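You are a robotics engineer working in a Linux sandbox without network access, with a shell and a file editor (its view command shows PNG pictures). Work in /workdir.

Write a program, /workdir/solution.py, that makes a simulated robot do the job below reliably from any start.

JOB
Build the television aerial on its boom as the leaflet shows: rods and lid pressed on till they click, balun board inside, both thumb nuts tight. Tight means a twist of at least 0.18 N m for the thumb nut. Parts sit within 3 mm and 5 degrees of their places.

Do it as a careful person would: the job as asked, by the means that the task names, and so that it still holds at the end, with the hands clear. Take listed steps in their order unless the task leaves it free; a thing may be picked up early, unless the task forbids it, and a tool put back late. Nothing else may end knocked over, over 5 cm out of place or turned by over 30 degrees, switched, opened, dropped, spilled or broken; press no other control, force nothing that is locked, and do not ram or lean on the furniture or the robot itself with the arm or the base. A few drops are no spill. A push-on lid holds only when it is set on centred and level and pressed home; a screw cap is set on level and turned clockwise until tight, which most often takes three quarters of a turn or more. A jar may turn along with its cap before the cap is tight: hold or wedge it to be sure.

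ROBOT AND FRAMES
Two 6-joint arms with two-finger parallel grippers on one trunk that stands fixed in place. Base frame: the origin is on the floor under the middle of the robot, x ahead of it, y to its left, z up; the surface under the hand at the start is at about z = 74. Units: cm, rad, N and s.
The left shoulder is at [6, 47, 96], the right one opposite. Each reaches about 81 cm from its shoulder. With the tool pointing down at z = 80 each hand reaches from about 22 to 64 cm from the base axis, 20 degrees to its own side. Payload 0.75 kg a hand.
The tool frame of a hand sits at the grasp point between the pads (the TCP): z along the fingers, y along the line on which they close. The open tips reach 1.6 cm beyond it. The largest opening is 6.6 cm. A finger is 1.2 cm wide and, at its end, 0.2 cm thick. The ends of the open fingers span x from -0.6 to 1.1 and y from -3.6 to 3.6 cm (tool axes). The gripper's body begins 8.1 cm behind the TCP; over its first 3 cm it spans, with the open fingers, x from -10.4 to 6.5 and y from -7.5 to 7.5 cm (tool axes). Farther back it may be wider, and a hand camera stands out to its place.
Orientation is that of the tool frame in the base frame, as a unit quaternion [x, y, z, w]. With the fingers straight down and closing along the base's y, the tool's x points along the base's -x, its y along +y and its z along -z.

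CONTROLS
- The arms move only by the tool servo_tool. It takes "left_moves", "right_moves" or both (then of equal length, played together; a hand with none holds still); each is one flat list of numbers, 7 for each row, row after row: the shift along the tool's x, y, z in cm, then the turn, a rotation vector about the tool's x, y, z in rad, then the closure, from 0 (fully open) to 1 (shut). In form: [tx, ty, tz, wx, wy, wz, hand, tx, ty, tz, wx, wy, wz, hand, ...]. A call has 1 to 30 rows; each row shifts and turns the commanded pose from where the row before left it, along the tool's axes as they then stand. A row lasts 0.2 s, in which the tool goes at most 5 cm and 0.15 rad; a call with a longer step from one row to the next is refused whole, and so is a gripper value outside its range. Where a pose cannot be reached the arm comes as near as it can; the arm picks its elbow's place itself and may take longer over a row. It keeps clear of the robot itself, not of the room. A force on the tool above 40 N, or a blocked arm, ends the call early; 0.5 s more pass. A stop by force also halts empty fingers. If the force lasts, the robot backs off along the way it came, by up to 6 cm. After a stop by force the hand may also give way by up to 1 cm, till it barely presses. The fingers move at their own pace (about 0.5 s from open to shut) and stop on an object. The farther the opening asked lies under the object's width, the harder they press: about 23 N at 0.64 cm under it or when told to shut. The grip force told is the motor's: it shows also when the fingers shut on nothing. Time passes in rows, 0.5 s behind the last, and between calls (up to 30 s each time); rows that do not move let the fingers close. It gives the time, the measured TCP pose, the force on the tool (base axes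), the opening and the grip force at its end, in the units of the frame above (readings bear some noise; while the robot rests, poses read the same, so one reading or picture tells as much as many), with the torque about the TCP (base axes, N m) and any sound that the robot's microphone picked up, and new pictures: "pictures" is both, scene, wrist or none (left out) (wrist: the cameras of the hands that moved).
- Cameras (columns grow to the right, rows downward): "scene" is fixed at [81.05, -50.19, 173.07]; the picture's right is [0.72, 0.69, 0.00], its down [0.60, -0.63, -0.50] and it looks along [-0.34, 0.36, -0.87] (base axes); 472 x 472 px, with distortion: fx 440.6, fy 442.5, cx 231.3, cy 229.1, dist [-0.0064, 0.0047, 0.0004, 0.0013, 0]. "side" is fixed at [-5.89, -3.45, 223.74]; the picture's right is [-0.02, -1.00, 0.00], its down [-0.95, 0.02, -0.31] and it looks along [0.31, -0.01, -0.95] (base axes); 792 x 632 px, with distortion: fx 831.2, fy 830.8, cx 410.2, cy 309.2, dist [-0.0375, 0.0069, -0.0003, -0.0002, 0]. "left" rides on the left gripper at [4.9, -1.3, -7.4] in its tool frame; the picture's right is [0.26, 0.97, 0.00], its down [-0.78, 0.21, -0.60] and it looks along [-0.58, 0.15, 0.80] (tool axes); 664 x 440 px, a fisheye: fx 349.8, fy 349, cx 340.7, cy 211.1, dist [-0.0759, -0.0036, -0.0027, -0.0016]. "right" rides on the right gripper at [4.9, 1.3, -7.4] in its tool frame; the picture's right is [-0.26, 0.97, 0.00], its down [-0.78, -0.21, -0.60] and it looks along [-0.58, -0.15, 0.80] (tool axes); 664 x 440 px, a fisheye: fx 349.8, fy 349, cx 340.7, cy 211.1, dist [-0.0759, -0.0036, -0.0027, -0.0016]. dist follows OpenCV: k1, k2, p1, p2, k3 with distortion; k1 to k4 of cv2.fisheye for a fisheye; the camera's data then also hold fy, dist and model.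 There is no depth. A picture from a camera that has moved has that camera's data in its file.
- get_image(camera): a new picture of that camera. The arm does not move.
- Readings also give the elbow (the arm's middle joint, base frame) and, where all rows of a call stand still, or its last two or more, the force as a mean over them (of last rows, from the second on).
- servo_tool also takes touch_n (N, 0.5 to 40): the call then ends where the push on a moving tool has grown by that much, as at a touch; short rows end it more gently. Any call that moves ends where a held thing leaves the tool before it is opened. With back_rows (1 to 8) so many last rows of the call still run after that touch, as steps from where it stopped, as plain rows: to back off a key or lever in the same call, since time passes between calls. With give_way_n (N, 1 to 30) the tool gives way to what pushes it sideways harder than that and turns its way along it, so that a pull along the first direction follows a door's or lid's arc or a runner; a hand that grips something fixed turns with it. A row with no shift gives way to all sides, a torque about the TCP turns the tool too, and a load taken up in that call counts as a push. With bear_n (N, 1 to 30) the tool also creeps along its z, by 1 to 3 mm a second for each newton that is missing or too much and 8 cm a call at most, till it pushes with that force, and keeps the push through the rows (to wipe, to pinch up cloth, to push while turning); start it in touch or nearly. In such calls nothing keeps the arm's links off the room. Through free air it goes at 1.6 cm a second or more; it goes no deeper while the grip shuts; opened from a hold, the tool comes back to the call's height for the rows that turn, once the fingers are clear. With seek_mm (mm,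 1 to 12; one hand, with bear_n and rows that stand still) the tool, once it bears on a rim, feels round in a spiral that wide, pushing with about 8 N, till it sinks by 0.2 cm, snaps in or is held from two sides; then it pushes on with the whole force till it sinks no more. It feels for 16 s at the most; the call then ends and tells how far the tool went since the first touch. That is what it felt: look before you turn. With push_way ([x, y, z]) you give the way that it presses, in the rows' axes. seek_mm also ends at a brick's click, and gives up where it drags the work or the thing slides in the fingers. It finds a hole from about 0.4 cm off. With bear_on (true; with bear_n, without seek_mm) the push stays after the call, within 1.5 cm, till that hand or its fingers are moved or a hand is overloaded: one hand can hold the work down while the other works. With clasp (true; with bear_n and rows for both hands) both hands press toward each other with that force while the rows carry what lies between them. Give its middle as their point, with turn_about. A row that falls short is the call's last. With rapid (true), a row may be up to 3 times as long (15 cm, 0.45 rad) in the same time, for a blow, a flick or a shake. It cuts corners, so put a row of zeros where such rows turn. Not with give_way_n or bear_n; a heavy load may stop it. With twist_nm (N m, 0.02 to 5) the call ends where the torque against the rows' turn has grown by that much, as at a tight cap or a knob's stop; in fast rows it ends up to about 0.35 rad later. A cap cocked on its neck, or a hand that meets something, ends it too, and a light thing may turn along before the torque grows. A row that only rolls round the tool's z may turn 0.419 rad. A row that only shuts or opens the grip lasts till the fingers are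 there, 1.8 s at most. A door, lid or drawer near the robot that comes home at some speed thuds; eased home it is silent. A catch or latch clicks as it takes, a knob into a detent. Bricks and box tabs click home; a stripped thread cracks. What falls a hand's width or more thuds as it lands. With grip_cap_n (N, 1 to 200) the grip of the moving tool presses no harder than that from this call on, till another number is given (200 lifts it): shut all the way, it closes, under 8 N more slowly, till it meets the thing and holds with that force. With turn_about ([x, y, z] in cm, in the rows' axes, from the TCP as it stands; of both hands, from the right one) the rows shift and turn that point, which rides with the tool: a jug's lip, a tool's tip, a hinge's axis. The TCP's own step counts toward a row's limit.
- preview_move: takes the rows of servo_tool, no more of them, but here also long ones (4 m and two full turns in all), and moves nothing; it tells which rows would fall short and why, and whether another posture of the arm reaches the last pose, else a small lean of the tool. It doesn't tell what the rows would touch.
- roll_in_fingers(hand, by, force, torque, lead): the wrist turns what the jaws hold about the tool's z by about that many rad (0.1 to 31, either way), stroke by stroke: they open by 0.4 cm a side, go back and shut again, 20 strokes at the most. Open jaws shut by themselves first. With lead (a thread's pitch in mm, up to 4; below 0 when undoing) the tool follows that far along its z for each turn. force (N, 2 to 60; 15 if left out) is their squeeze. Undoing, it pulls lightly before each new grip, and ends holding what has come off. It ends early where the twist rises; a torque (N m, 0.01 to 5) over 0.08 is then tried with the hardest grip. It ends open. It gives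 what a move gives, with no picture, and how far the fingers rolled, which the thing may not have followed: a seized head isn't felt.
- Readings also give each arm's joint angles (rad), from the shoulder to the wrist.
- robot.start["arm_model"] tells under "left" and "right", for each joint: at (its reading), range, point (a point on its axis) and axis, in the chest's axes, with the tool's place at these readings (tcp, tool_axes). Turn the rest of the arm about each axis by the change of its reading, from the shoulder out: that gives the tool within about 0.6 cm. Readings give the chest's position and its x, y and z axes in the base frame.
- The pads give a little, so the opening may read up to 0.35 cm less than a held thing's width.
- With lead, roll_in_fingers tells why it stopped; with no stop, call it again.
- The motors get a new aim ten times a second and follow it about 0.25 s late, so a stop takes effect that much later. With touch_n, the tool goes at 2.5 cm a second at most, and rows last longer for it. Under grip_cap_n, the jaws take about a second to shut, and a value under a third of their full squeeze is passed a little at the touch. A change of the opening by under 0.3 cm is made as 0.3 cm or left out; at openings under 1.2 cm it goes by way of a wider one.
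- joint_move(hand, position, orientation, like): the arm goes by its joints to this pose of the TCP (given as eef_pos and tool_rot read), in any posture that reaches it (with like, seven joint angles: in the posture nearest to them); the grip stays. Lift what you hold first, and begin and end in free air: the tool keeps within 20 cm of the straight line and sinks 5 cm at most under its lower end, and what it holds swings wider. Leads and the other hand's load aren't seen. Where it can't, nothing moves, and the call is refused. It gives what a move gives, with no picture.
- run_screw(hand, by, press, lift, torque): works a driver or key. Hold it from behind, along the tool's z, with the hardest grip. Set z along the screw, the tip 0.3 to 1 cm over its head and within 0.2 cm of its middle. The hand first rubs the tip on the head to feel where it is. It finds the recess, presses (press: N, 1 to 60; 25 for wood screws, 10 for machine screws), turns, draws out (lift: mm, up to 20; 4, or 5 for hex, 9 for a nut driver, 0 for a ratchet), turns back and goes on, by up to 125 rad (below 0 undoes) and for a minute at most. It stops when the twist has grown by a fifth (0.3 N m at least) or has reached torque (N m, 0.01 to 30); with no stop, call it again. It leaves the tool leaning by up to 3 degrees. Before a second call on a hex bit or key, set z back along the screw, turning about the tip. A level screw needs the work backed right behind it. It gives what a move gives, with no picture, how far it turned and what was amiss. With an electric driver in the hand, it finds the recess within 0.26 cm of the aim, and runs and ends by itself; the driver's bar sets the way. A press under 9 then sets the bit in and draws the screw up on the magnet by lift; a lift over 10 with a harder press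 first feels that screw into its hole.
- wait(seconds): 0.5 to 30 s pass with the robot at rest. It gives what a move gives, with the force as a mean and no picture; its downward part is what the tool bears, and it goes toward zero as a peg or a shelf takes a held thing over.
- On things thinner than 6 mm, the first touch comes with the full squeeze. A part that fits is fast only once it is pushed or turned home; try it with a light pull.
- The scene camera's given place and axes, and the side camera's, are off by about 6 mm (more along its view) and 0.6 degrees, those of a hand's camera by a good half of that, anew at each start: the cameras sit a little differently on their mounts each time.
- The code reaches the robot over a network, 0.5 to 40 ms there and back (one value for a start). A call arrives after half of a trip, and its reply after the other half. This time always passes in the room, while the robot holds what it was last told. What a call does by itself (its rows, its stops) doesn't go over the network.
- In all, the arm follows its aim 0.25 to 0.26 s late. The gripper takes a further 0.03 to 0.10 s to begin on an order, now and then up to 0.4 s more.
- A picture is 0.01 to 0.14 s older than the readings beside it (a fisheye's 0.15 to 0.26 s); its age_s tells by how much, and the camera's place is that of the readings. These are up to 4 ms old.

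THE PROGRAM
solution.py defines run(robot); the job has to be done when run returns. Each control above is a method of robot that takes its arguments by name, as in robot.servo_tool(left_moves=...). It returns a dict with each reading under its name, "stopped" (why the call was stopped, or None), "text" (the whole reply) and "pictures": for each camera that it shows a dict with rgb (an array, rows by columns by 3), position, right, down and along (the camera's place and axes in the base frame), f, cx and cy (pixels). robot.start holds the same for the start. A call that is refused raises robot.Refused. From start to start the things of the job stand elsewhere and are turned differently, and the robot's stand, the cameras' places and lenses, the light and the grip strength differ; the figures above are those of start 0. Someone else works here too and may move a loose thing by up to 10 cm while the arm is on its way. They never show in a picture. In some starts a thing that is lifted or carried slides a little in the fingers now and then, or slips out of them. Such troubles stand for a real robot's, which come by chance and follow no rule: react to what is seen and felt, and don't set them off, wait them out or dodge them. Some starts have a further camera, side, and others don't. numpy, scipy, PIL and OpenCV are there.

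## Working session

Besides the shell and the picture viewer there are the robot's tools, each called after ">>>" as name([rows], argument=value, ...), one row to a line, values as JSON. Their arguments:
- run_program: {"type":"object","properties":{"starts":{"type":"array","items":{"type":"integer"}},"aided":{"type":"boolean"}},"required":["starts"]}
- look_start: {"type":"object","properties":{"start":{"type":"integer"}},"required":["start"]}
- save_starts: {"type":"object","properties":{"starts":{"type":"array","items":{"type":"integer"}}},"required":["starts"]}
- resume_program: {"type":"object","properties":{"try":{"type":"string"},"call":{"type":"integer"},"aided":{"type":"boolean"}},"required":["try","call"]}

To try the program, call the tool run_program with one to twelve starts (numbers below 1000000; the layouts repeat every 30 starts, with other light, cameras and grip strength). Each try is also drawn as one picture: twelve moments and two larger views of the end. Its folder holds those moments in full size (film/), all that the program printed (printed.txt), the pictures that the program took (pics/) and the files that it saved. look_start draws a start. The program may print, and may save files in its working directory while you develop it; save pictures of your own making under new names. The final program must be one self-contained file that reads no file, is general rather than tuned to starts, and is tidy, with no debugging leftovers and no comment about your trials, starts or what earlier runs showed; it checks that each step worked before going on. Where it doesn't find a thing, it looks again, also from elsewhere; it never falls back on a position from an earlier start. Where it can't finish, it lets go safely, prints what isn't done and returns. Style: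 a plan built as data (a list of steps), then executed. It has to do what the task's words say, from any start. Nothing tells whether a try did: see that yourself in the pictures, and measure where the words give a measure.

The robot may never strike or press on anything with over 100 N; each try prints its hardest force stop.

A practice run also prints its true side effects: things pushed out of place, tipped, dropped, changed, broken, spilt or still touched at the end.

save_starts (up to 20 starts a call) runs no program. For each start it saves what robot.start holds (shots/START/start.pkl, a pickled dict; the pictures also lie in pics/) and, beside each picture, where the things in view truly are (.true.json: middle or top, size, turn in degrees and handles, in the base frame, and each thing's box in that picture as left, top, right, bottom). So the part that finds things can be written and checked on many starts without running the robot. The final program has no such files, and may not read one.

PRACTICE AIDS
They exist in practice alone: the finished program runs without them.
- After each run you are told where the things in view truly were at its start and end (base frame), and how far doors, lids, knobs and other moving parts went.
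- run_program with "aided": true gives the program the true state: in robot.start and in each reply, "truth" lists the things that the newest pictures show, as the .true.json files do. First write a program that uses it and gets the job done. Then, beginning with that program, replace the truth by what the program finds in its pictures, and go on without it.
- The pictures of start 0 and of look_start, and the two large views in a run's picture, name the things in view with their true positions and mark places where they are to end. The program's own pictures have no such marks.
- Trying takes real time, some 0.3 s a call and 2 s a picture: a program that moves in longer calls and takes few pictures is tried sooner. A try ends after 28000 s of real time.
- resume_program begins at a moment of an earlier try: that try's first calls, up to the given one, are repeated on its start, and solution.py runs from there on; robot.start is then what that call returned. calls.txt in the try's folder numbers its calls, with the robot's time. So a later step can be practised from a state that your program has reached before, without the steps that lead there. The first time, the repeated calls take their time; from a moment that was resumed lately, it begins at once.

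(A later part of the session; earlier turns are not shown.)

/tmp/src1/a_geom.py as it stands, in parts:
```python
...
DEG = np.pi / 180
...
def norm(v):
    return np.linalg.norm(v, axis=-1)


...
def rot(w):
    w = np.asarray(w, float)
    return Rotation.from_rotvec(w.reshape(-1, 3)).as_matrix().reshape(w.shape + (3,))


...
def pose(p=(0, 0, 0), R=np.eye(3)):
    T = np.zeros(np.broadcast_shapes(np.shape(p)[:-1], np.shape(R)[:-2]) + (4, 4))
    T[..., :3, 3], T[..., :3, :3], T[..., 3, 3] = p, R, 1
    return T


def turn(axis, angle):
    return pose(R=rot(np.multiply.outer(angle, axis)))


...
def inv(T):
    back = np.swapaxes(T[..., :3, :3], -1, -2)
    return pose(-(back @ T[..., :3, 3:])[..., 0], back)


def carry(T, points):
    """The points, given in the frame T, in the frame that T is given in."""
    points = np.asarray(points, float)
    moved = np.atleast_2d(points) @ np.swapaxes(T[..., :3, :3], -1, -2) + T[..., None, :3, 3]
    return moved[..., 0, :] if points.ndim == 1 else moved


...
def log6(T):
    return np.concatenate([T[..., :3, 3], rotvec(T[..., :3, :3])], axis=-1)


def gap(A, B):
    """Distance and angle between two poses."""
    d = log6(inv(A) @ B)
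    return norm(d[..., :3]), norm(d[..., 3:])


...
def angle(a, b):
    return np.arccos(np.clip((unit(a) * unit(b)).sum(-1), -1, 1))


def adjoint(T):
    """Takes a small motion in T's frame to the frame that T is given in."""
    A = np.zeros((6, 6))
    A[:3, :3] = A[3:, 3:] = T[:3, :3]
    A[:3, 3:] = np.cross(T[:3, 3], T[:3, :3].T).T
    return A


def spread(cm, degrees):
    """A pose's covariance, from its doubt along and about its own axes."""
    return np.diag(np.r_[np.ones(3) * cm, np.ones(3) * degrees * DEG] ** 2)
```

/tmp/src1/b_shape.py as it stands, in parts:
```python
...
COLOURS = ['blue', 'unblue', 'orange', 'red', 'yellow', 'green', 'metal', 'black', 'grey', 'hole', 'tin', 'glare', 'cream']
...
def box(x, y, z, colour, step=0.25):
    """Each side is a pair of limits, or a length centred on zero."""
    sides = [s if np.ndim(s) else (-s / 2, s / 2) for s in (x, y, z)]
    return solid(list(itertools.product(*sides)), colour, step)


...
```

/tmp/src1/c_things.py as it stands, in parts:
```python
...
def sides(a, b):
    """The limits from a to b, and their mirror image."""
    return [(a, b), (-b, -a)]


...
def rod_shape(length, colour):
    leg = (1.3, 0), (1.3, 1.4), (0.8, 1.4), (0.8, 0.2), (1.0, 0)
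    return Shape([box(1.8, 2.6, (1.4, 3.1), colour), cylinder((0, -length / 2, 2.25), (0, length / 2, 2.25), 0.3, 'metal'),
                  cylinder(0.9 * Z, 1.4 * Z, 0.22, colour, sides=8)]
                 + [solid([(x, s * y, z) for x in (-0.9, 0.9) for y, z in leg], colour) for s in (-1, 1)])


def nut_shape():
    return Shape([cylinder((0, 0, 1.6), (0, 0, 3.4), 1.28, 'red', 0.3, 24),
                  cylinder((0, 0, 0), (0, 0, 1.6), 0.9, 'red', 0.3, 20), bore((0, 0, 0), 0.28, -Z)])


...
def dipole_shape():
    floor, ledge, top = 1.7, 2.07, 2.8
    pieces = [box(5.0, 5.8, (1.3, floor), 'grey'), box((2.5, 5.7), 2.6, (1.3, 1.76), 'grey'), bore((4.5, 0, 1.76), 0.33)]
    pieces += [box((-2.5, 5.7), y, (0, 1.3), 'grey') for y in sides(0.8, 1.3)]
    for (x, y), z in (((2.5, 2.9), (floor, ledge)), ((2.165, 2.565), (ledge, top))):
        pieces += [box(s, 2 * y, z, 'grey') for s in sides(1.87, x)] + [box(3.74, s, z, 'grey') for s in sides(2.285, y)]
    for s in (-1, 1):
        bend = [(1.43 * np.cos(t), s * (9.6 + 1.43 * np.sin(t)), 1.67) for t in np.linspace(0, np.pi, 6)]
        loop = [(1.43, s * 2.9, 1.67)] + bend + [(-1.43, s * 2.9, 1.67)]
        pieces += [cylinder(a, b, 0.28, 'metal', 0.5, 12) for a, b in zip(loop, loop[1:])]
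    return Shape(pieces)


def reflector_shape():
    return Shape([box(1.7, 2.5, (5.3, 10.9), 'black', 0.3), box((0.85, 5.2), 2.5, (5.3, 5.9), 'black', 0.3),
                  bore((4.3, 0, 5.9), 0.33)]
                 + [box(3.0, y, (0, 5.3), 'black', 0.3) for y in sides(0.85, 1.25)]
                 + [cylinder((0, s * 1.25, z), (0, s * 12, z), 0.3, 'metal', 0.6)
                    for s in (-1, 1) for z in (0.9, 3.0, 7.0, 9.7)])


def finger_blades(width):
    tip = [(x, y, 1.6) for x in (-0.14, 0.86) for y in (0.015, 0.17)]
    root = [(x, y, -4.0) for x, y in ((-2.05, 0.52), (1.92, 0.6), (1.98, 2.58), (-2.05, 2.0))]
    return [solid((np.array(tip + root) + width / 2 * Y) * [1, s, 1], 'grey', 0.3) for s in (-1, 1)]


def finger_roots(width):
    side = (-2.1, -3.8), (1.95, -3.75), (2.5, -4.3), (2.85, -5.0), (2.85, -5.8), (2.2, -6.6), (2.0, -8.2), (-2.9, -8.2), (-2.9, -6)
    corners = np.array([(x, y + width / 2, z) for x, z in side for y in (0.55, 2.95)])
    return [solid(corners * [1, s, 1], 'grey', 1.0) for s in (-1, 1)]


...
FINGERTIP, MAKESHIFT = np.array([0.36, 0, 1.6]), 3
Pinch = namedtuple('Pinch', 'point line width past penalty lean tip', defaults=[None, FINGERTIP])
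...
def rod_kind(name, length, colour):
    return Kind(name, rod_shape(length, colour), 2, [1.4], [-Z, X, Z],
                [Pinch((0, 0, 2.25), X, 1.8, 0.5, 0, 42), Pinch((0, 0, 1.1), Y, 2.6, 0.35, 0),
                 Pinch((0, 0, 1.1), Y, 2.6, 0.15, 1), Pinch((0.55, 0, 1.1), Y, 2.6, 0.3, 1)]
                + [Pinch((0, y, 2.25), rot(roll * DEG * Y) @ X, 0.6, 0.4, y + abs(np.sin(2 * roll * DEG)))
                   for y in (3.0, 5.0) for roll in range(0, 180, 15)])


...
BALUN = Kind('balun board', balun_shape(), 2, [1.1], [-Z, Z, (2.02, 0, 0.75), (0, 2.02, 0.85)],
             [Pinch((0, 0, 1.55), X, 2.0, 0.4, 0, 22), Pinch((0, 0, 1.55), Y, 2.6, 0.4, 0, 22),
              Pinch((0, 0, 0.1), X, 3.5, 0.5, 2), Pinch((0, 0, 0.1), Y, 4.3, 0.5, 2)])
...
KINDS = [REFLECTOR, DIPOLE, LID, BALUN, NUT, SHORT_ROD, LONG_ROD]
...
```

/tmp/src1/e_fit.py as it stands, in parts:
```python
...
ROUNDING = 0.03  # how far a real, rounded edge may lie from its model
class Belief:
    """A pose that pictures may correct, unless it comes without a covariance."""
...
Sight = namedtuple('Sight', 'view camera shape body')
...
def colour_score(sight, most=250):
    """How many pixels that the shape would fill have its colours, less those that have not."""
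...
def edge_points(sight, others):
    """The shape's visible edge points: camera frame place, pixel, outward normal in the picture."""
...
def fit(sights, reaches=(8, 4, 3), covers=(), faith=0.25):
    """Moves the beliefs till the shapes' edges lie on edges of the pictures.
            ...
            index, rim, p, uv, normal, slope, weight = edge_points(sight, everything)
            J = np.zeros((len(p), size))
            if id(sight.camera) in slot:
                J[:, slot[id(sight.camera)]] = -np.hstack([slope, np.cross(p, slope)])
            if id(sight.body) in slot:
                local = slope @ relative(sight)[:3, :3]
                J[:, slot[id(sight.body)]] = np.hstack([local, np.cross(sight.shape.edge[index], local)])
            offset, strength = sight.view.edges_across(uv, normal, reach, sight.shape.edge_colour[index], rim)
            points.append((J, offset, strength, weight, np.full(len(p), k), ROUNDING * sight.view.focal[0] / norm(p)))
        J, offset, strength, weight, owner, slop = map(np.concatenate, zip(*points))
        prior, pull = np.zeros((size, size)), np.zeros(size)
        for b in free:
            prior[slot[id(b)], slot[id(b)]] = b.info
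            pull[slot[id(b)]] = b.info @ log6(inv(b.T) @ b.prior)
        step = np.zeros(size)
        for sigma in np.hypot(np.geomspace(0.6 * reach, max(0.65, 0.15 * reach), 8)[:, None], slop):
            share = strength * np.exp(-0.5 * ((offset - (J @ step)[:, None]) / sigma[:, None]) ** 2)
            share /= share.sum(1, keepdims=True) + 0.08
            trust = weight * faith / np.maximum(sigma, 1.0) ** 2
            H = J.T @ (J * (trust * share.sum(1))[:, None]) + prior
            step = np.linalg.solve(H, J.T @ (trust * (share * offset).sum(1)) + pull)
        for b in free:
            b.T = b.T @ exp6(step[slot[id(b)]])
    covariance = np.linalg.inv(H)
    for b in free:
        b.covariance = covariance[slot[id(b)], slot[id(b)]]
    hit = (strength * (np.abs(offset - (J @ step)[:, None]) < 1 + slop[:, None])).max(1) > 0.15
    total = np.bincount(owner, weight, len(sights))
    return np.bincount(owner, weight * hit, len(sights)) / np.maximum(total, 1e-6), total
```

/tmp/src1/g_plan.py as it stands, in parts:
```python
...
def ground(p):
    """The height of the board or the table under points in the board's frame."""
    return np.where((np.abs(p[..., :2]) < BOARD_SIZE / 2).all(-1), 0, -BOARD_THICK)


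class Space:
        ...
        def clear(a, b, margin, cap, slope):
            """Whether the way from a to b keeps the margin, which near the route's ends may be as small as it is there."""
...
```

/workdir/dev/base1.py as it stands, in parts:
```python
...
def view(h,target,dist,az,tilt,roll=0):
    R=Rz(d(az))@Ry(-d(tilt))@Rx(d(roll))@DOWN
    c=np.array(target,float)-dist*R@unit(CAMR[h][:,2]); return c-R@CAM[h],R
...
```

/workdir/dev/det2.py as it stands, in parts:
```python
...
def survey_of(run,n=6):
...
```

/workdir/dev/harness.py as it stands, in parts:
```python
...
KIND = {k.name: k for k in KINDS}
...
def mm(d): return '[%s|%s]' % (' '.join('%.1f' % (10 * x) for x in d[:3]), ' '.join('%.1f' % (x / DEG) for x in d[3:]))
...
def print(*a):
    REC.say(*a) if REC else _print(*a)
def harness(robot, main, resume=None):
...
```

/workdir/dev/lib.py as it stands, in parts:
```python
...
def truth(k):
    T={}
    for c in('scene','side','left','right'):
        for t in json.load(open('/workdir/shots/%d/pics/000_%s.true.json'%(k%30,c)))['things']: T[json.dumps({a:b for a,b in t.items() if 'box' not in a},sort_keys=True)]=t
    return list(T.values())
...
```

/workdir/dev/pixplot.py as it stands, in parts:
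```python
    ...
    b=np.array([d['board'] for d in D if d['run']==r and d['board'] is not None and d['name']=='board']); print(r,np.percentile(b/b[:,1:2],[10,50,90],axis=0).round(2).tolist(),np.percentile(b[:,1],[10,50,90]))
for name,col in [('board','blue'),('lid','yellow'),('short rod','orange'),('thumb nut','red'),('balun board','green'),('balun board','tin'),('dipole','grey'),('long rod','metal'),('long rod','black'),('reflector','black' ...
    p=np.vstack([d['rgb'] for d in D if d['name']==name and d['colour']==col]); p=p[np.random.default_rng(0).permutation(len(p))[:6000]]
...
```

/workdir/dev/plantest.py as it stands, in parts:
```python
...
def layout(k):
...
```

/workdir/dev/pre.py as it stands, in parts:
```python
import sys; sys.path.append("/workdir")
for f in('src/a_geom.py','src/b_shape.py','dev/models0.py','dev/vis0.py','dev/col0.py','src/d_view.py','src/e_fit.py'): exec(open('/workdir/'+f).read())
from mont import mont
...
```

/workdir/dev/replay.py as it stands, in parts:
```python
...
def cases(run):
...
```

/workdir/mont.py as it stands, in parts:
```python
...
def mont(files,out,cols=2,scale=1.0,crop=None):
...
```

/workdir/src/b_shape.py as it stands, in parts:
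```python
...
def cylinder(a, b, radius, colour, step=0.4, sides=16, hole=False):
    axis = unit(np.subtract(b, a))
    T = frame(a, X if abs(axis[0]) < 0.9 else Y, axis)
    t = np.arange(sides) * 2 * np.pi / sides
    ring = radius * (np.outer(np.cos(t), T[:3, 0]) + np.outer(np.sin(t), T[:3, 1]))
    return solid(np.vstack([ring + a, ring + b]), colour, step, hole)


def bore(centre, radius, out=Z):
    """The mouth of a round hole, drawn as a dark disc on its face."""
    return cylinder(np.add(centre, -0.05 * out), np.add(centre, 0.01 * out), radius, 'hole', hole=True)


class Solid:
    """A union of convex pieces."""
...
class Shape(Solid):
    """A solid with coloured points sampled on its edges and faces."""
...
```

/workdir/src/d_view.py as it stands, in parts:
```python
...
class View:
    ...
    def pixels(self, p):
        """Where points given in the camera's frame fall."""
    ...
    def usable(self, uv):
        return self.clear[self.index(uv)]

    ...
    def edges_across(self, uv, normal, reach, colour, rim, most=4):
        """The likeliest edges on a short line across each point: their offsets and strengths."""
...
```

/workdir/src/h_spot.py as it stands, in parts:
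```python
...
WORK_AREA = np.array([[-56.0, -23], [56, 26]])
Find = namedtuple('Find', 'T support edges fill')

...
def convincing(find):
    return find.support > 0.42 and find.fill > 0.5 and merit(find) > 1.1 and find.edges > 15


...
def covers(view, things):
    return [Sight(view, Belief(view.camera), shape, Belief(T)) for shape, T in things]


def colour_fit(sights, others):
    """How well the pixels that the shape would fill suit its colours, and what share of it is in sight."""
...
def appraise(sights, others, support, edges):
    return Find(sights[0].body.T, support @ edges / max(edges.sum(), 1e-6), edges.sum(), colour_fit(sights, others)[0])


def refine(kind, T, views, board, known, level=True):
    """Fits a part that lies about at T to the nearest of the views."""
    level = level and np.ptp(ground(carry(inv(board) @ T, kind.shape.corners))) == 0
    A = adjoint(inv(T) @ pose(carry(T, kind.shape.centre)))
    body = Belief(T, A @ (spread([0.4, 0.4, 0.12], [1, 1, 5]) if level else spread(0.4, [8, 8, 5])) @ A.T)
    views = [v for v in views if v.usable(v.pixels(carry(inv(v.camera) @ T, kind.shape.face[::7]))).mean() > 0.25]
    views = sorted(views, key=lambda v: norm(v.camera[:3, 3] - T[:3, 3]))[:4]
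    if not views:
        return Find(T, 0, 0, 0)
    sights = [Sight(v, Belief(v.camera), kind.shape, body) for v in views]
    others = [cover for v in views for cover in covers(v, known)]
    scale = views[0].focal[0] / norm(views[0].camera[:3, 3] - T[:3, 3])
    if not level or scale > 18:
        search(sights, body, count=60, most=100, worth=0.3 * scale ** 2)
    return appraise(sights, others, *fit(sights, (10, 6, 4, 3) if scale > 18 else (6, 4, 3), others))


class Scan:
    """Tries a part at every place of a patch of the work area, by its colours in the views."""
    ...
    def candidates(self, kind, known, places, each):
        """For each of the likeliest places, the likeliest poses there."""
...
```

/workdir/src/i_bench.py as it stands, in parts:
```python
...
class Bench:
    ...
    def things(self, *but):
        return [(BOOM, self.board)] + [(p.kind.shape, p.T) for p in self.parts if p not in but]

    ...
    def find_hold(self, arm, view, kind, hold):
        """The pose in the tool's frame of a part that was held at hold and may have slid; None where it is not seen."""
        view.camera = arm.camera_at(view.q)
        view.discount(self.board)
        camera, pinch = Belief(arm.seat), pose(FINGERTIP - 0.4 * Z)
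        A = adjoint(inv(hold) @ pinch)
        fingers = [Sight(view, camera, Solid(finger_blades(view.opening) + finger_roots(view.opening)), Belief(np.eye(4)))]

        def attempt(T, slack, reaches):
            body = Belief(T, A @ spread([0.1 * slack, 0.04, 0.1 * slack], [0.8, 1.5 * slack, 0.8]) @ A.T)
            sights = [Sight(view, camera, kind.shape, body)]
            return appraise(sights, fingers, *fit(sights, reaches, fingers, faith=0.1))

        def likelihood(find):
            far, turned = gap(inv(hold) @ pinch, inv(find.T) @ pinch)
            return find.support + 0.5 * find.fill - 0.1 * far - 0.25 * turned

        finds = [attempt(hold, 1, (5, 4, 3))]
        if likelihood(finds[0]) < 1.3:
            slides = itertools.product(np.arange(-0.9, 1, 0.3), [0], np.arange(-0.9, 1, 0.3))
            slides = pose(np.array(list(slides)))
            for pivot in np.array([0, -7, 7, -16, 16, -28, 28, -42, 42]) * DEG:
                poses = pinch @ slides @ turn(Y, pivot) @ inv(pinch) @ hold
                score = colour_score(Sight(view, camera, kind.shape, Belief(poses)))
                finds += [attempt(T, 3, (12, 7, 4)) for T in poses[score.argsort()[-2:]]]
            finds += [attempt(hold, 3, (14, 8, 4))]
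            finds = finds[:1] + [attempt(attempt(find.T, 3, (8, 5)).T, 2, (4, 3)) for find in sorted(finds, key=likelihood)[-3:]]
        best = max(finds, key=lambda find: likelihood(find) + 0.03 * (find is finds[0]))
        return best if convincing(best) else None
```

```bash
cd /workdir && export OMP_NUM_THREADS=1 && cat > dev/dims2.py <<'E'
__name__='x'; exec(open('/workdir/dev/replay.py').read())
def dipole(p):
    floor, ledge, top = 1.7, p['ledge'], p['top']
    pieces = [box(5.0, 5.8, (1.3, floor), 'grey'), box((2.5, p['end']), 2.6, (1.3, p['tab']), 'grey'), bore((p['hole'], 0, p['tab']), p['hr'])]
    pieces += [box((-2.5, p['end']), y, (0, 1.3), 'grey') for y in sides(0.8, 1.3)]
    for (x, y), z in (((2.5, 2.9), (floor, ledge)), ((p['ox'], p['ox']+.4), (ledge, top))):
        pieces += [box(s, 2 * y, z, 'grey') for s in sides(p['ix'], x)] + [box(2*p['ix'], s, z, 'grey') for s in sides(p['ix']+.415, y)]
    for s in (-1, 1):
        bend = [(p['R'] * np.cos(t), s * (p['L'] + p['R'] * np.sin(t)), p['z']) for t in np.linspace(0, np.pi, 6)]
        loop = [(p['R'], s * 2.9, p['z'])] + bend + [(-p['R'], s * 2.9, p['z'])]
        pieces += [cylinder(a, b, p['r'], 'metal', 0.5, 12) for a, b in zip(loop, loop[1:])]
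    return Shape(pieces)
def refl(p):
    return Shape([box(p['x'], p['y'], (5.3, p['top']), 'black', 0.3), box((p['x']/2, p['end']), p['y'], (5.3, p['tab']), 'black', 0.3), bore((p['hole'], 0, p['tab']), p['hr'])]
                 + [box(p['lx'], y, (0, 5.3), 'black', 0.3) for y in sides(0.85, p['y']/2)]
                 + [cylinder((0, s * 1.25, z), (0, s * p['L'], z), p['r'], 'metal', 0.6) for s in (-1, 1) for z in (p['z1'], p['z2'], p['z3'], p['z4'])])
def nut(p): return Shape([cylinder((0, 0, p['z']), (0, 0, p['top']), p['R'], 'red', 0.3, 24), cylinder((0, 0, 0), (0, 0, p['z']), p['r'], 'red', 0.3, 20), bore((0, 0, 0), 0.28, -Z)])
def balun(p): return Shape([box(p['X'], p['Y'], (0, p['t']), 'green'), box(p['x'], p['y'], (p['t'], p['top']), 'tin')])
M={'dipole':(dipole,dict(r=.28,z=1.67,R=1.43,L=9.6,end=5.7,tab=1.76,hole=4.5,hr=.33,top=2.8,ledge=2.07,ox=2.165,ix=1.87)),
 'reflector':(refl,dict(r=.3,L=12,z1=.9,z2=3.,z3=7.,z4=9.7,x=1.7,y=2.5,top=10.9,end=5.2,tab=5.9,hole=4.3,hr=.33,lx=3.)),
 'thumb nut':(nut,dict(R=1.28,r=.9,z=1.6,top=3.4)),'balun board':(balun,dict(X=3.5,Y=4.3,t=.18,x=2.,y=2.6,top=2.2))}
rows={k:[] for k in M}
for run in sys.argv[1].split(','):
  for i,N,v,arm,bench,said in cases(run):
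    if 'hold0' in N:
        name,T=N['hold']; A=adjoint(inv(T)@pose(FINGERTIP-.4*Z)); cam=Belief(arm.seat)
        if name in rows: rows[name].append((v,cam,T,A@spread([.15,.04,.15],[.8,2,.8])@A.T,[Sight(v,cam,Solid(finger_blades(v.opening)+finger_roots(v.opening)),Belief(np.eye(4)))]))
    elif 'True' in said:
        name,T=N['part']; A=adjoint(inv(T)@pose(T[:3,3]))
        if name in rows: rows[name].append((v,Belief(v.camera),T,A@spread([.2,.2,.1],[1,1,2])@A.T,covers(v,[t for t in bench.things() if gap(t[1],T)[0]>1.2])))
for name in sys.argv[2:]:
    f,p=M[name]; R=rows[name][:12]
    def score(p):
        sh=f(p); t=0
        for v,camera,T,C,others in R:
            S=Sight(v,camera,sh,Belief(T,C)); fit([S],(6,4,3),others,faith=.1)
            index,rim,pp,uv,normal,_,w=edge_points(S,others); o,s=v.edges_across(uv,normal,4,sh.edge_colour[index],rim)
            t+=(w*(s*np.exp(-.5*(o/1.3)**2)).max(1)).sum()/(w*np.where(rim,1,.5)).sum()
        return t/len(R)
    best=score(p); print(name,len(R),best)
    for step in (.08,.04):
      for k in list(p):
        for sg in (1,-1):
            while True:
                q=dict(p); q[k]+=sg*step; s=score(q)
                if s<=best+.002: break
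                p,best=q,s
      print(round(best,3),{k:round(x,3) for k,x in p.items()})
E
time python3 dev/dims2.py 016_start0,016_start4 dipole reflector "thumb nut" "balun board"
```

```text
dipole 12 0.6108251623715518
0.613 {'r': 0.28, 'z': 1.67, 'R': 1.43, 'L': 9.6, 'end': 5.7, 'tab': 1.76, 'hole': 4.5, 'hr': 0.33, 'top': 2.8, 'ledge': 2.15, 'ox': 2.165, 'ix': 1.87}
0.619 {'r': 0.28, 'z': 1.71, 'R': 1.43, 'L': 9.6, 'end': 5.7, 'tab': 1.8, 'hole': 4.5, 'hr': 0.33, 'top': 2.8, 'ledge': 2.15, 'ox': 2.165, 'ix': 1.87}
reflector 2 0.34376540256900473
0.399 {'r': 0.38, 'L': 12, 'z1': 0.98, 'z2': 3.0, 'z3': 7.0, 'z4': 9.7, 'x': 1.7, 'y': 2.5, 'top': 10.9, 'end': 5.28, 'tab': 5.98, 'hole': 4.3, 'hr': 0.33, 'lx': 3.0}
0.402 {'r': 0.38, 'L': 12, 'z1': 0.98, 'z2': 3.0, 'z3': 7.0, 'z4': 9.7, 'x': 1.7, 'y': 2.5, 'top': 10.9, 'end': 5.32, 'tab': 5.98, 'hole': 4.3, 'hr': 0.33, 'lx': 3.0}
thumb nut 12 0.626098519089353
0.633 {'R': 1.28, 'r': 0.9, 'z': 1.68, 'top': 3.4}
0.638 {'R': 1.28, 'r': 0.9, 'z': 1.72, 'top': 3.4}
balun board 12 0.6418520746538842
0.642 {'X': 3.5, 'Y': 4.3, 't': 0.18, 'x': 2.0, 'y': 2.6, 'top': 2.2}
0.648 {'X': 3.5, 'Y': 4.3, 't': 0.18, 'x': 2.0, 'y': 2.56, 'top': 2.2}
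real	0m41.517s
user	0m40.047s
sys	0m0.708s
```

```bash
cd /workdir && export OMP_NUM_THREADS=1 && python3 - <<'E'
p='src/c_things.py'; s=open(p).read()
s=s.replace("cylinder((0, -length / 2, 2.25), (0, length / 2, 2.25), 0.3, 'metal')","cylinder((0, -length / 2, 2.3), (0, length / 2, 2.3), 0.4, 'metal')")
s=s.replace("box(1.8, 2.6, (1.4, 3.1), colour)","box(1.8, 2.57, (1.4, 3.1), colour)")
s=s.replace("[Pinch((0, y, 2.25), rot(roll * DEG * Y) @ X, 0.6, 0.4,","[Pinch((0, y, 2.3), rot(roll * DEG * Y) @ X, 0.8, 0.45,")
s=s.replace("(0, s * 12, z), 0.3, 'metal', 0.6)","(0, s * 12, z), 0.4, 'metal', 0.6)").replace("for z in (0.9, 3.0, 7.0, 9.7)","for z in (0.95, 3.0, 7.0, 9.7)")
s=s.replace("box((0.85, 5.2), 2.5, (5.3, 5.9), 'black', 0.3),\n                  bore((4.3, 0, 5.9), 0.33)","box((0.85, 5.3), 2.5, (5.3, 5.92), 'black', 0.3),\n                  bore((4.3, 0, 5.92), 0.33)")
s=s.replace("cylinder((0, 0, 1.6), (0, 0, 3.4), 1.28","cylinder((0, 0, 1.68), (0, 0, 3.4), 1.28").replace("cylinder((0, 0, 0), (0, 0, 1.6), 0.9","cylinder((0, 0, 0), (0, 0, 1.68), 0.9")
s=s.replace("floor, ledge, top = 1.7, 2.07, 2.8","floor, ledge, top = 1.7, 2.12, 2.8").replace("(1.3, 1.76), 'grey'), bore((4.5, 0, 1.76)","(1.3, 1.8), 'grey'), bore((4.5, 0, 1.8)").replace("np.sin(t)), 1.67)","np.sin(t)), 1.7)").replace("s * 2.9, 1.67)","s * 2.9, 1.7)")
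open(p,'w').write(s)
p='src/e_fit.py'; s=open(p).read()
s=s.replace("np.full(len(p), k), ROUNDING * sight.view.focal[0] / norm(p)))","np.full(len(p), k), ROUNDING * sight.view.focal[0] / norm(p), rim))")
s=s.replace("weight, owner, slop = map","weight, owner, slop, rim = map")
s=s.replace('''    hit = (strength * (np.abs(offset - (J @ step)[:, None]) < 1 + slop[:, None])).max(1) > 0.15
    total = np.bincount(owner, weight, len(sights))
    return np.bincount(owner, weight * hit, len(sights)) / np.maximum(total, 1e-6), total
''','''    miss = np.abs(offset - (J @ step)[:, None]) / (1 + slop[:, None])
    hit = (strength * (miss < 1)).max(1) > 0.15
    total = np.bincount(owner, weight, len(sights))
    fit.sharp = weight @ (strength * np.exp(-miss ** 2)).max(1) / (weight @ np.where(rim, 1, 0.5) + 1e-6)
    return np.bincount(owner, weight * hit, len(sights)) / np.maximum(total, 1e-6), total
''')
open(p,'w').write(s)
p='src/h_spot.py'; s=open(p).read()
s=s.replace("Find = namedtuple('Find', 'T support edges fill')","Find = namedtuple('Find', 'T support edges fill sharp', defaults=[0])").replace("colour_fit(sights, others)[0])","colour_fit(sights, others)[0], fit.sharp)")
open(p,'w').write(s)
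E
cat > /tmp/z.py <<'E'
__name__='x'; exec(open('/workdir/dev/replay.py').read())
print([(k.name,len(k.grasps),sum(g.penalty<3 for g in k.grasps)) for k in KINDS])
ALL=[]; _ap=appraise
def appraise(*a): f=_ap(*a); ALL.append(f); return f
for run in ('013_start1','013_start11','016_start0','016_start4'):
  for i,N,v,arm,bench,said in cases(run):
    if 'hold0' not in N: continue
    kind=KIND[N['hold'][0]]; ALL.clear(); f=bench.find_hold(arm,v,kind,N['hold0']); P=pose(FINGERTIP-.4*Z)
    d=lambda f:mm(log6(inv(P)@f.T@inv(N['hold0'])@P)[[0,2,1,4,3,5]]).replace('-0.0','0.0')
    g=lambda f:'%s s%.2f f%.2f q%.2f'%(' '.join(d(f).replace('|',' ').strip('[').split()[k] for k in(0,1,3)),f.support,f.fill,f.sharp)
    print(run[-7:],i,kind.name[:5],g(ALL[0]),'->' ,f and g(f) if f is not ALL[0] else '','| Q',g(max(ALL,key=lambda f:f.sharp)) if len(ALL)>1 else '')
E
python3 /tmp/z.py; SRC=/tmp/src_old python3 -c "
exec(open('/workdir/dev/lib.py').read().replace(\"+['/workdir/dev/harness.py']\",''))
print([(k.name,len(k.grasps),sum(g.penalty<3 for g in k.grasps)) for k in KINDS])"
```

```text
[('reflector', 38, 38), ('dipole', 120, 120), ('lid', 144, 144), ('balun board', 220, 220), ('thumb nut', 1296, 1296), ('short rod', 2560, np.int64(236)), ('long rod', 2560, np.int64(236))]
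_start1 95 short 0.0 0.3 0.9 s0.85 f0.82 q0.61 -> 0.8 -0.5 3.9 s0.88 f0.86 q0.61 | Q 0.8 -0.5 3.9 s0.88 f0.86 q0.61
_start1 111 short 0.1 1.1 0.4 s0.89 f0.91 q0.69 ->  | Q 
_start1 126 short -0.8 0.6 0.9 s0.85 f0.92 q0.60 ->  | Q -1.5 1.7 2.5 s0.87 f0.91 q0.64
_start1 140 short -0.6 0.3 0.4 s0.89 f0.91 q0.66 ->  | Q 
_start1 154 short 0.5 -0.1 -0.2 s0.87 f0.89 q0.64 ->  | Q 
start11 89 short -0.2 1.3 1.2 s0.77 f0.91 q0.53 -> -1.2 2.6 1.2 s0.83 f0.95 q0.58 | Q -1.5 3.2 2.4 s0.83 f0.95 q0.60
start11 102 short -0.1 1.3 0.1 s0.64 f0.94 q0.48 -> -1.4 5.1 0.9 s0.89 f0.93 q0.65 | Q -2.0 5.7 3.2 s0.89 f0.93 q0.66
start11 113 short -0.6 -0.3 0.0 s0.90 f0.94 q0.70 ->  | Q 
start11 124 short 0.0 1.6 0.2 s0.82 f0.92 q0.56 -> -0.9 3.0 0.8 s0.89 f0.94 q0.67 | Q -0.9 3.0 0.8 s0.89 f0.94 q0.67
start11 140 short 0.6 1.2 1.3 s0.76 f0.93 q0.49 -> 0.9 2.2 -0.1 s0.84 f0.97 q0.55 | Q 0.8 2.3 -0.1 s0.84 f0.97 q0.56
start11 151 short -0.2 -0.3 -0.1 s0.84 f0.95 q0.58 ->  | Q 
start11 216 short 0.4 0.7 1.3 s0.84 f0.94 q0.51 ->  | Q 0.2 0.7 3.0 s0.83 f0.93 q0.54
start11 230 short 0.1 -0.1 0.2 s0.18 f0.48 q0.10 -> 5.7 4.4 -36.0 s0.92 f0.97 q0.64 | Q 5.7 4.4 -36.0 s0.91 f0.97 q0.64
_start0 44 long  -0.8 0.7 0.3 s0.91 f0.91 q0.57 ->  | Q 
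_start0 62 dipol 0.6 0.7 0.2 s0.92 f0.91 q0.60 ->  | Q 
_start0 72 dipol 0.3 0.3 0.3 s0.96 f0.99 q0.77 ->  | Q 
_start0 89 dipol 0.7 0.4 0.0 s0.94 f0.85 q0.57 ->  | Q 
_start0 103 dipol 0.1 -0.2 0.4 s0.94 f0.92 q0.63 ->  | Q 
_start0 127 thumb -0.1 -0.4 0.4 s0.85 f0.86 q0.59 ->  | Q 0.1 -0.7 1.3 s0.83 f0.84 q0.63
_start0 140 thumb 1.1 0.8 -0.4 s0.84 f0.89 q0.62 ->  | Q 1.0 0.9 -0.7 s0.82 f0.90 q0.63
_start0 155 thumb -0.7 0.8 -0.9 s0.85 f0.92 q0.50 -> -1.4 1.8 -1.3 s0.89 f0.94 q0.56 | Q -1.4 1.8 -1.3 s0.89 f0.94 q0.56
_start0 181 balun -0.4 0.1 0.1 s0.92 f0.93 q0.71 ->  | Q 
_start0 195 balun -0.3 -0.3 -0.2 s0.87 f0.59 q0.56 ->  | Q -0.3 -0.3 -0.3 s0.88 f0.59 q0.56
_start0 196 balun -0.3 -0.2 -0.1 s0.87 f0.58 q0.55 ->  | Q -0.3 -0.3 -0.3 s0.90 f0.59 q0.56
_start0 317 balun -0.7 0.1 -0.1 s0.88 f0.72 q0.48 -> -0.9 0.5 0.3 s0.92 f0.73 q0.50 | Q -0.9 0.5 -0.3 s0.90 f0.71 q0.50
_start0 318 balun -0.7 0.1 -0.1 s0.88 f0.68 q0.48 ->  | Q -0.9 0.5 -0.3 s0.88 f0.69 q0.50
_start0 451 balun 0.1 0.5 0.2 s0.97 f0.89 q0.70 ->  | Q 
_start0 469 lid -0.7 -0.7 -0.4 s1.00 f0.97 q0.85 ->  | Q 
_start4 44 dipol 1.1 0.2 0.9 s0.84 f0.97 q0.58 ->  | Q 
_start4 59 dipol -0.2 -0.4 -0.1 s0.88 f0.94 q0.53 ->  | Q 
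_start4 77 thumb 0.6 0.3 -0.4 s0.81 f0.92 q0.56 ->  | Q 0.6 0.3 -0.4 s0.78 f0.92 q0.57
_start4 94 thumb -0.4 -0.2 0.4 s0.88 f0.88 q0.67 ->  | Q 
_start4 112 thumb 0.6 0.5 -0.3 s0.92 f0.91 q0.59 ->  | Q 
_start4 138 balun 0.1 -0.1 -0.4 s0.91 f0.94 q0.71 ->  | Q 
_start4 155 balun -0.1 0.0 -0.2 s0.98 f0.86 q0.61 ->  | Q 
_start4 180 lid 0.5 0.6 2.9 s0.98 f0.99 q0.76 ->  | Q 
_start4 196 lid 1.2 0.3 -0.2 s1.00 f0.98 q0.86 ->  | Q 
_start4 197 lid 1.2 0.3 -0.2 s1.00 f0.98 q0.85 ->  | Q 
_start4 218 lid -0.8 -0.1 -0.6 s0.98 f0.98 q0.82 ->  | Q 
_start4 244 refle 0.0 0.2 0.0 s0.60 f0.92 q0.32 ->  | Q 0.1 0.0 0.0 s0.60 f0.92 q0.33
[('reflector', 44, 44), ('dipole', 124, 124), ('lid', 144, 144), ('balun board', 220, 220), ('thumb nut', 1296, 1296), ('short rod', 2554, np.int64(248)), ('long rod', 2554, np.int64(248))]
```

```bash
cd /workdir && export OMP_NUM_THREADS=1 && python3 - <<'E'
p='src/e_fit.py'; s=open(p).read()
s=s.replace("ROUNDING * sight.view.focal[0] / norm(p), rim))","ROUNDING * sight.view.focal[0] / norm(p)))").replace("slop, rim = map","slop = map")
s=s.replace('''    miss = np.abs(offset - (J @ step)[:, None]) / (1 + slop[:, None])
    hit = (strength * (miss < 1)).max(1) > 0.15
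''','''    hit = (strength * (np.abs(offset - (J @ step)[:, None]) < 1 + slop[:, None])).max(1) > 0.15
''')
s=''.join(l for l in s.splitlines(True) if 'fit.sharp' not in l)
open(p,'w').write(s)
p='src/h_spot.py'; s=open(p).read()
s=s.replace("'T support edges fill sharp', defaults=[0])","'T support edges fill')").replace(", fit.sharp)",")")
open(p,'w').write(s)
p='src/i_bench.py'; s=open(p).read()
a=s.index("        finds = [attempt(hold, 1"); 
s=s[:a]+'''        slides = pose(np.array(list(itertools.product(np.arange(-0.9, 1, 0.3), [0], np.arange(-0.9, 1, 0.3)))))
        starts = [hold]
        for pivot in np.array([0, -7, 7, -16, 16, -28, 28, -42, 42]) * DEG:
            poses = pinch @ slides @ turn(Y, pivot) @ inv(pinch) @ hold
            starts += list(poses[colour_score(Sight(view, camera, kind.shape, Belief(poses))).argsort()[-2:]])
        rough = sorted((attempt(T, 3, (12, 7, 4)) for T in starts), key=likelihood)[-3:]
        moved = max((attempt(attempt(find.T, 3, (8, 5)).T, 2, (4, 3)) for find in rough), key=likelihood)
        kept = attempt(hold, 1.2, (5, 4, 3))
        best = moved if likelihood(moved) > likelihood(kept) + 0.03 else kept
        return best if convincing(best) else None
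'''
open(p,'w').write(s)
E
python3 dev/replay.py exact 016_start0 016_start4 013_start1 013_start11
```

```text
016_start0 36 long rod True [0.4 -0.1 0.4|-0.5 6.7 0.3] sup 0.82 fill 0.93 | was 0.1]   exact True [-0.6 -2.4 0.7|-0.0 0.1 0.2] sup 0.87 fill 0.92 n 84
016_start0 67 dipole True [0.4 1.4 1.1|-3.0 -1.0 0.2] sup 0.74 fill 0.92 | was   exact True [-0.6 -0.8 -0.0|-0.3 -0.2 0.5] sup 0.68 fill 0.98 n 388
016_start0 477 lid True [2.8 -0.1 -1.4|-0.1 -0.7 0.1] sup 1.00 fill 0.93 | was sup 0.88 fill 0.03 n 113 press on the lid: the lid is not where it lay
016_start0 489 lid True [0.5 -0.1 -1.6|-0.6 -0.5 0.6] sup 1.00 fill 0.94 | was sup 0.87 fill 0.02 n 115 press on the lid: the lid is not where it lay
016_start0 501 lid True [0.7 -0.2 -1.5|-0.7 -0.7 0.3] sup 1.00 fill 0.92 | was sup 0.85 fill 0.02 n 114 press on the lid: the lid is not where it lay
016_start0 509 lid True [0.2 -0.7 -1.8|-0.0 0.1 0.2] sup 1.00 fill 0.92 | was sup 0.87 fill 0.03 n 114 press on the lid: the lid is not where it lay
016_start0 517 lid True [0.2 -0.6 -1.8|0.0 0.2 0.4] sup 1.00 fill 0.92 | was sup 0.86 fill 0.03 n 114 press on the lid: the lid is not where it lay
016_start0 525 lid True [0.3 -0.7 -1.8|-0.2 -0.1 0.0] sup 1.00 fill 0.93 | was sup 0.88 fill 0.03 n 114 press on the lid: the lid is not where it lay
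016_start0 19 cases 11 s
016_start4 170 lid True [0.5 0.2 -1.1|5.4 -1.1 0.3] sup 0.95 fill 0.80 | was   exact True [0.9 0.2 -0.5|-5.5 -1.8 -1.1] sup 0.94 fill 0.61 n 118
016_start4 235 reflector True [1.4 -0.4 0.4|-0.1 -1.2 0.1] sup 0.71 fill 0.91 | was   exact True [-2.3 0.2 1.1|0.4 1.4 0.0] sup 0.68 fill 0.83 n 268
016_start4 11 cases 7 s
013_start1 87 short rod True [-0.8 -1.1 1.2|-2.6 0.7 -2.1] sup 0.89 fill 0.96 | was   exact True [1.0 2.1 0.1|1.5 -10.4 0.0] sup 0.74 fill 0.89 n 145
013_start1 101 short rod True [1.1 7.0 26.1|167.5 0.1 1.5] sup 0.82 fill 0.88 | was  PICK short rod right at [ 34. -40.] lean 36 49 w 2.6 to [32.  3. 75.]
013_start1 165 short rod False [0.0 0.0 0.0|0.0 0.0 0.0] sup 0.00 fill 0.00 | was 00 n 0 press on the four short rods: the short rod is not where it lay
013_start1 7 cases 4 s
013_start11 132 short rod True [-0.1 -0.1 -1.1|0.4 0.2 -0.0] sup 0.96 fill 0.92 | was   exact True [-1.4 0.9 0.2|-0.1 -0.1 0.2] sup 0.80 fill 0.69 n 113
013_start11 156 short rod True [-0.2 0.8 -4.7|-0.9 1.3 1.3] sup 0.16 fill 0.52 | was  n 154 press on the four short rods: the short rod is not where it lay
013_start11 163 short rod True [0.2 -0.8 1.7|1.0 -0.4 -0.5] sup 0.54 fill 0.67 | was  n 118 press on the four short rods: the short rod is not where it lay
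013_start11 8 cases 5 s
```

View /workdir/pics/m.png

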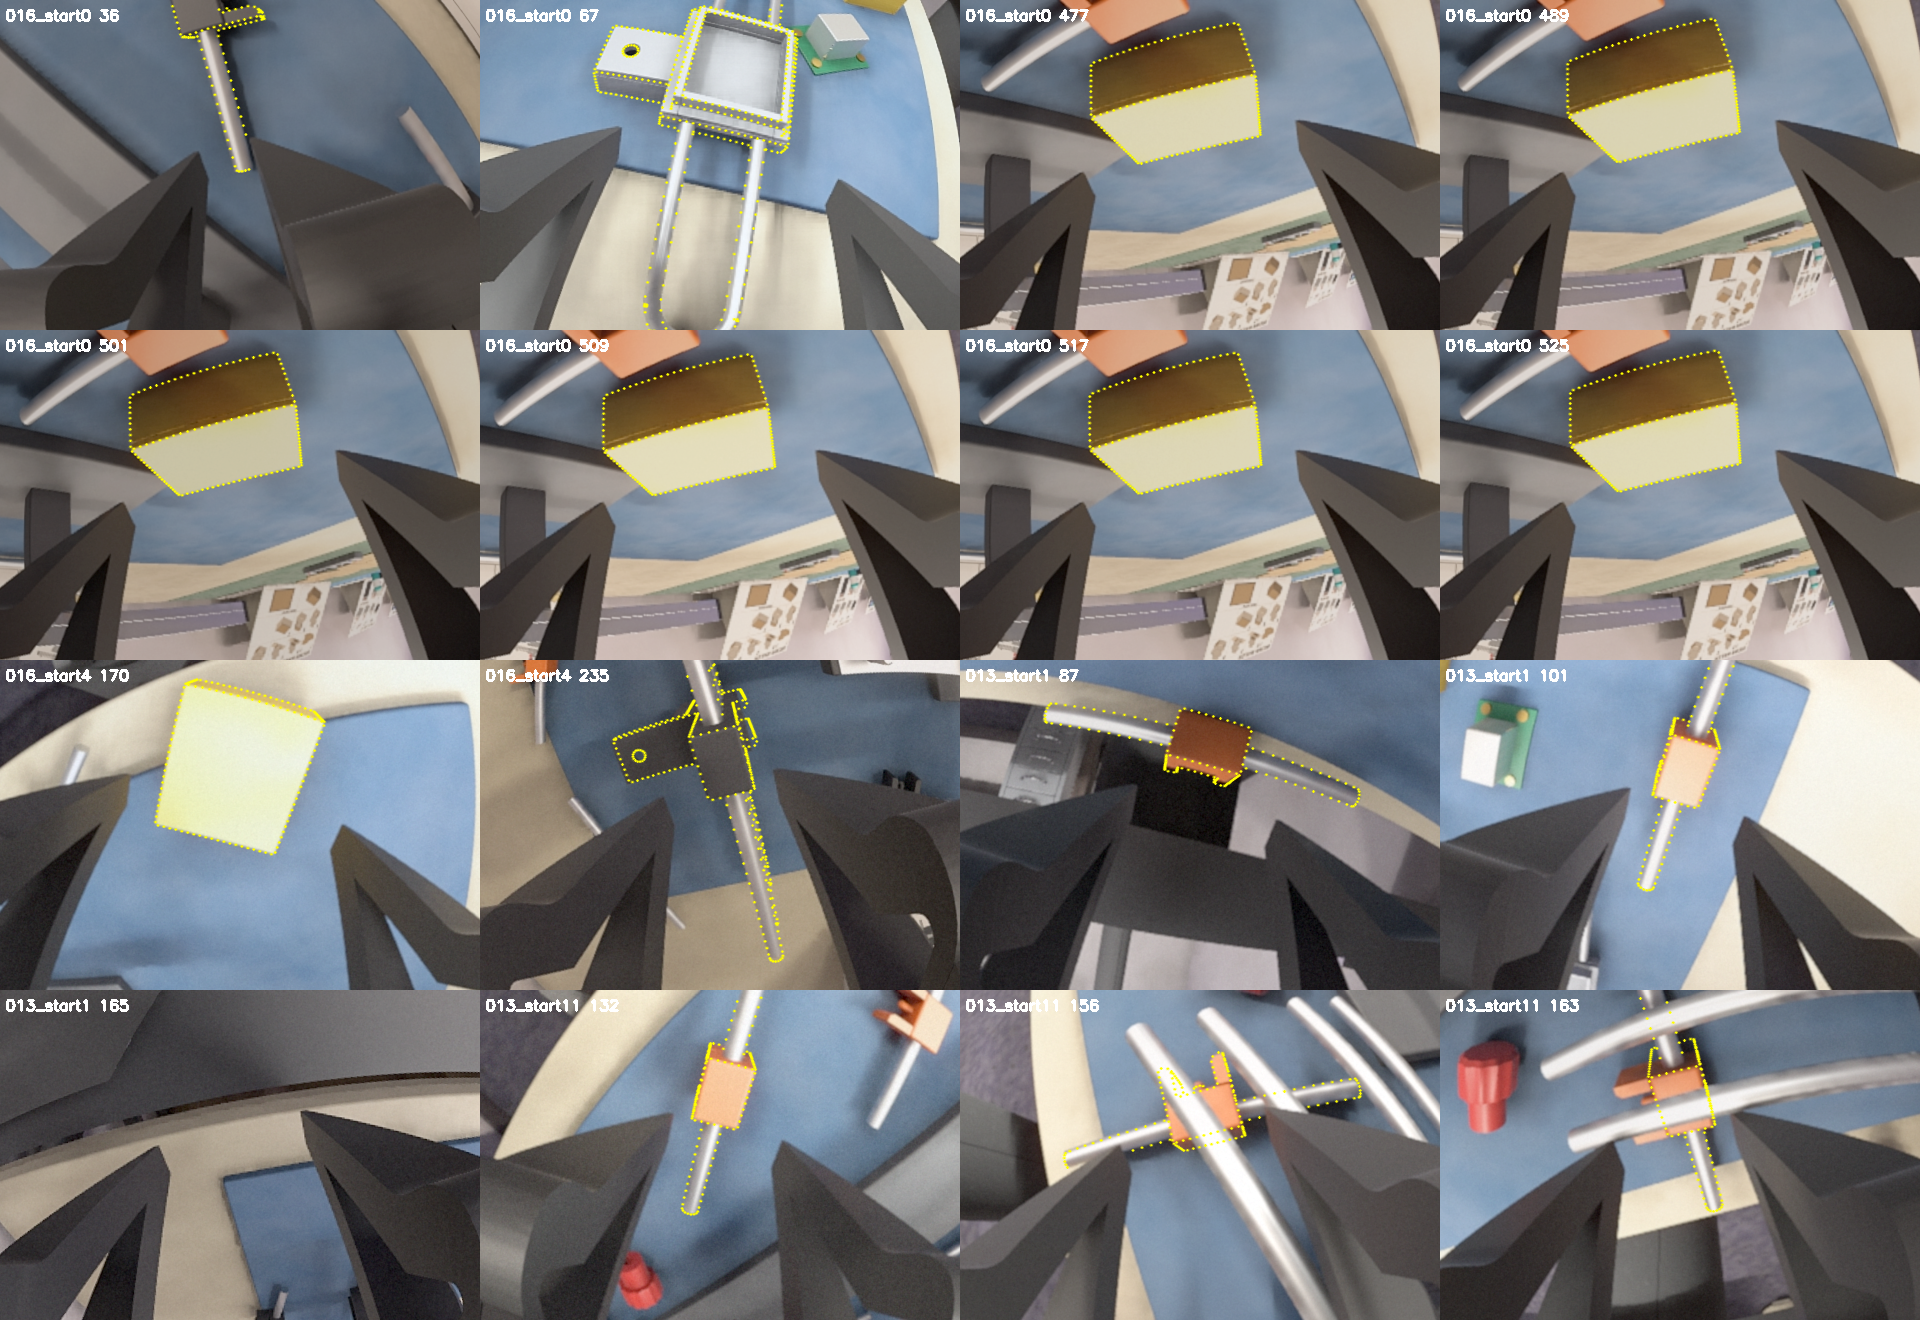

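```bash
cd /workdir && export OMP_NUM_THREADS=1 && python3 - <<'E'
p='src/h_spot.py'; s=open(p).read()
s=s.replace('''    level = level and np.ptp(ground(carry(inv(board) @ T, kind.shape.corners))) == 0
''','''    corners = carry(inv(board) @ T, kind.shape.corners)
    level = level and np.ptp(ground(corners[corners[:, 2] < corners[:, 2].min() + 0.8])) == 0
''')
open(p,'w').write(s)
E
time python3 dev/det2.py 013_start1 013_start11 016_start0 016_start4 2>&1 | tail -40;  cat /tmp/dry1.txt | sed 's/^\([0-9]* sim [0-9]* cpu [0-9]* [0-9]*\).*\(\[.*\)/\1 \2/'
```

```text
1 t 10.1 11.6 14
  short rod    [ -1. -18.   1.] 0.72 171 at truth: sup 0.44 fill 0.75 n 257
  long rod     [44.  4.  1.] 0.22   8 at truth: sup 0.80 fill 0.94 n 212
11 t 9.7 10.2 12
  balun board  [-46.   5.   1.] 99.00   0 at truth: sup 0.56 fill 0.73 n 143
  long rod     [45. 12.  1.] 0.10  31 at truth: sup 0.25 fill 0.51 n 194
  thumb nut    [ 26. -21.   0.] 19.94   5 at truth: sup 0.00 fill 0.00 n 0
  thumb nut    [10. -8.  1.] 0.12  88 at truth: sup 0.34 fill 0.65 n 101
0 t 9.7 9.5 14
4 t 8.4 9.5 13
  balun board  [-46.   1.   1.] 99.00   0 at truth: sup 0.63 fill 0.78 n 109
  long rod     [43. 13.  1.] 0.27   7 at truth: sup 0.76 fill 0.90 n 167
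  thumb nut    [ 20. -19.   0.] 0.23  89 at truth: sup 0.20 fill 0.61 n 62
1 sim 797 cpu 70 32 []
3 sim 787 cpu 79 32 []
4 sim 909 cpu 80 37 []
5 sim 831 cpu 73 32 []
8 sim 743 cpu 62 28 []
9 sim 838 cpu 73 34 []
10 sim 448 cpu 117 17 ['press on the four long rods: no way to bring a long rod to its place', 'press on the four long rods: no way to bring a long rod to its place', "Not done: press on the four long rods; set the dipole on its stud; tighten the dipole's th"]
12 sim 828 cpu 98 34 []
13 sim 790 cpu 69 31 []
real	1m22.078s
user	1m20.183s
sys	0m0.626s
```

```bash
cd /workdir && export OMP_NUM_THREADS=1 && cat > /tmp/z.py <<'E'
sys_argv=__import__('sys').argv; exec(open('/workdir/dev/det2.py').read())
ims=[]
for run,k in (('013_start11',11),('016_start4',4)):
    bench,views=survey_of(run); B=bench.board; B0,P=layout(k); W=B0@inv(B); T=inv(W)@[p[1] for p in P if p[0] is BALUN][0]
    print([t for t in truth(k) if 'balun' in t['name']][0])
    scan=Scan(views,B,WORK_AREA); known=bench.things()
    for g in scan.candidates(BALUN,known,4,8):
        F=[refine(BALUN,S,views,B,known) for S in g]
        print(carry(inv(B),g[0][:3,3]).round(1),['%.2f %.2f %d'%(f.support,f.fill,angle(f.T[:3,2],Z)/DEG) for f in F])
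    for v in views:
        c=v.pixels(carry(inv(v.camera),T[:3,3]))
        if v.usable(c):
            x,y=np.clip(c.astype(int),40,[620,400]); ims.append(cv2.resize(v.rgb[y-40:y+40,x-40:x+40,::-1],None,fx=3,fy=3)); ims.append(cv2.resize((255*np.dstack([v.suits[COLOURS.index(n)] for n in('tin','green','tin')])[y-40:y+40,x-40:x+40]).astype(np.uint8),None,fx=3,fy=3))
mont(ims,'/workdir/pics/m.png',8)
E
python3 /tmp/z.py
```

```text
{'name': 'balun board', 'centre': [50.8, 48.6, 75.6], 'size': [3.5, 4.3, 2.2], 'yaw': 9.0, 'tilt': 14, 'foot_top_z': [74.0, 77.3], 'box': [668, 113, 686, 147]}
[-33.2 -13.4   0. ] ['0.21 0.72 0', '0.21 0.72 0', '0.03 0.70 0', '0.11 0.73 0', '0.02 0.69 0', '0.25 0.73 0', '0.06 0.77 110', '0.11 0.65 110']
[-55.2  -4.2  -0.8] ['0.00 0.69 0', '0.00 0.70 0', '0.00 0.68 0', '0.00 0.77 110', '0.00 0.78 110', '0.00 0.69 0', '0.00 0.69 0', '0.02 0.80 112']
[-55.2 -13.   -0.8] ['0.00 0.70 0', '0.00 0.69 0', '0.00 0.71 0', '0.00 0.85 110', '0.00 0.82 110', '0.00 0.69 0', '0.00 0.70 0', '0.02 0.81 112']
[-55.2 -12.2  -0.8] ['0.00 0.67 0', '0.00 0.67 0', '0.00 0.82 110', '0.00 0.69 0', '0.00 0.76 110', '0.00 0.68 0', '0.00 0.68 0', '0.02 0.82 112']
{'name': 'balun board', 'centre': [46.6, 38.3, 75.7], 'size': [3.5, 4.3, 2.2], 'yaw': 117.0, 'tilt': 15, 'foot_top_z': [74.0, 77.5]}
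[-32.8 -15.8   0. ] ['0.44 0.72 1', '0.41 0.69 2', '0.05 0.70 0', '0.02 0.70 0', '0.05 0.73 0', '0.02 0.71 0', '0.02 0.85 110', '0.26 0.63 112']
[-44.3   0.2   2.1] ['0.16 0.53 111', '0.38 0.78 7', '0.10 0.74 3', '0.20 0.76 10', '0.12 0.68 2', '0.11 0.46 105', '0.37 0.62 99', '0.25 0.58 117']
[-22.3 -23.6   1.3] ['0.07 0.86 112', '0.12 0.73 110', '0.05 0.90 112', '0.10 0.62 0', '0.12 0.68 110', '0.31 0.97 110', '0.04 0.64 0', '0.06 0.63 0']
[-33.2 -15.8   0. ] ['0.41 0.69 2', '0.05 0.70 0', '0.02 0.70 0', '0.43 0.73 1', '0.05 0.73 0', '0.02 0.71 0', '0.26 0.63 112', '0.02 0.83 110']
```

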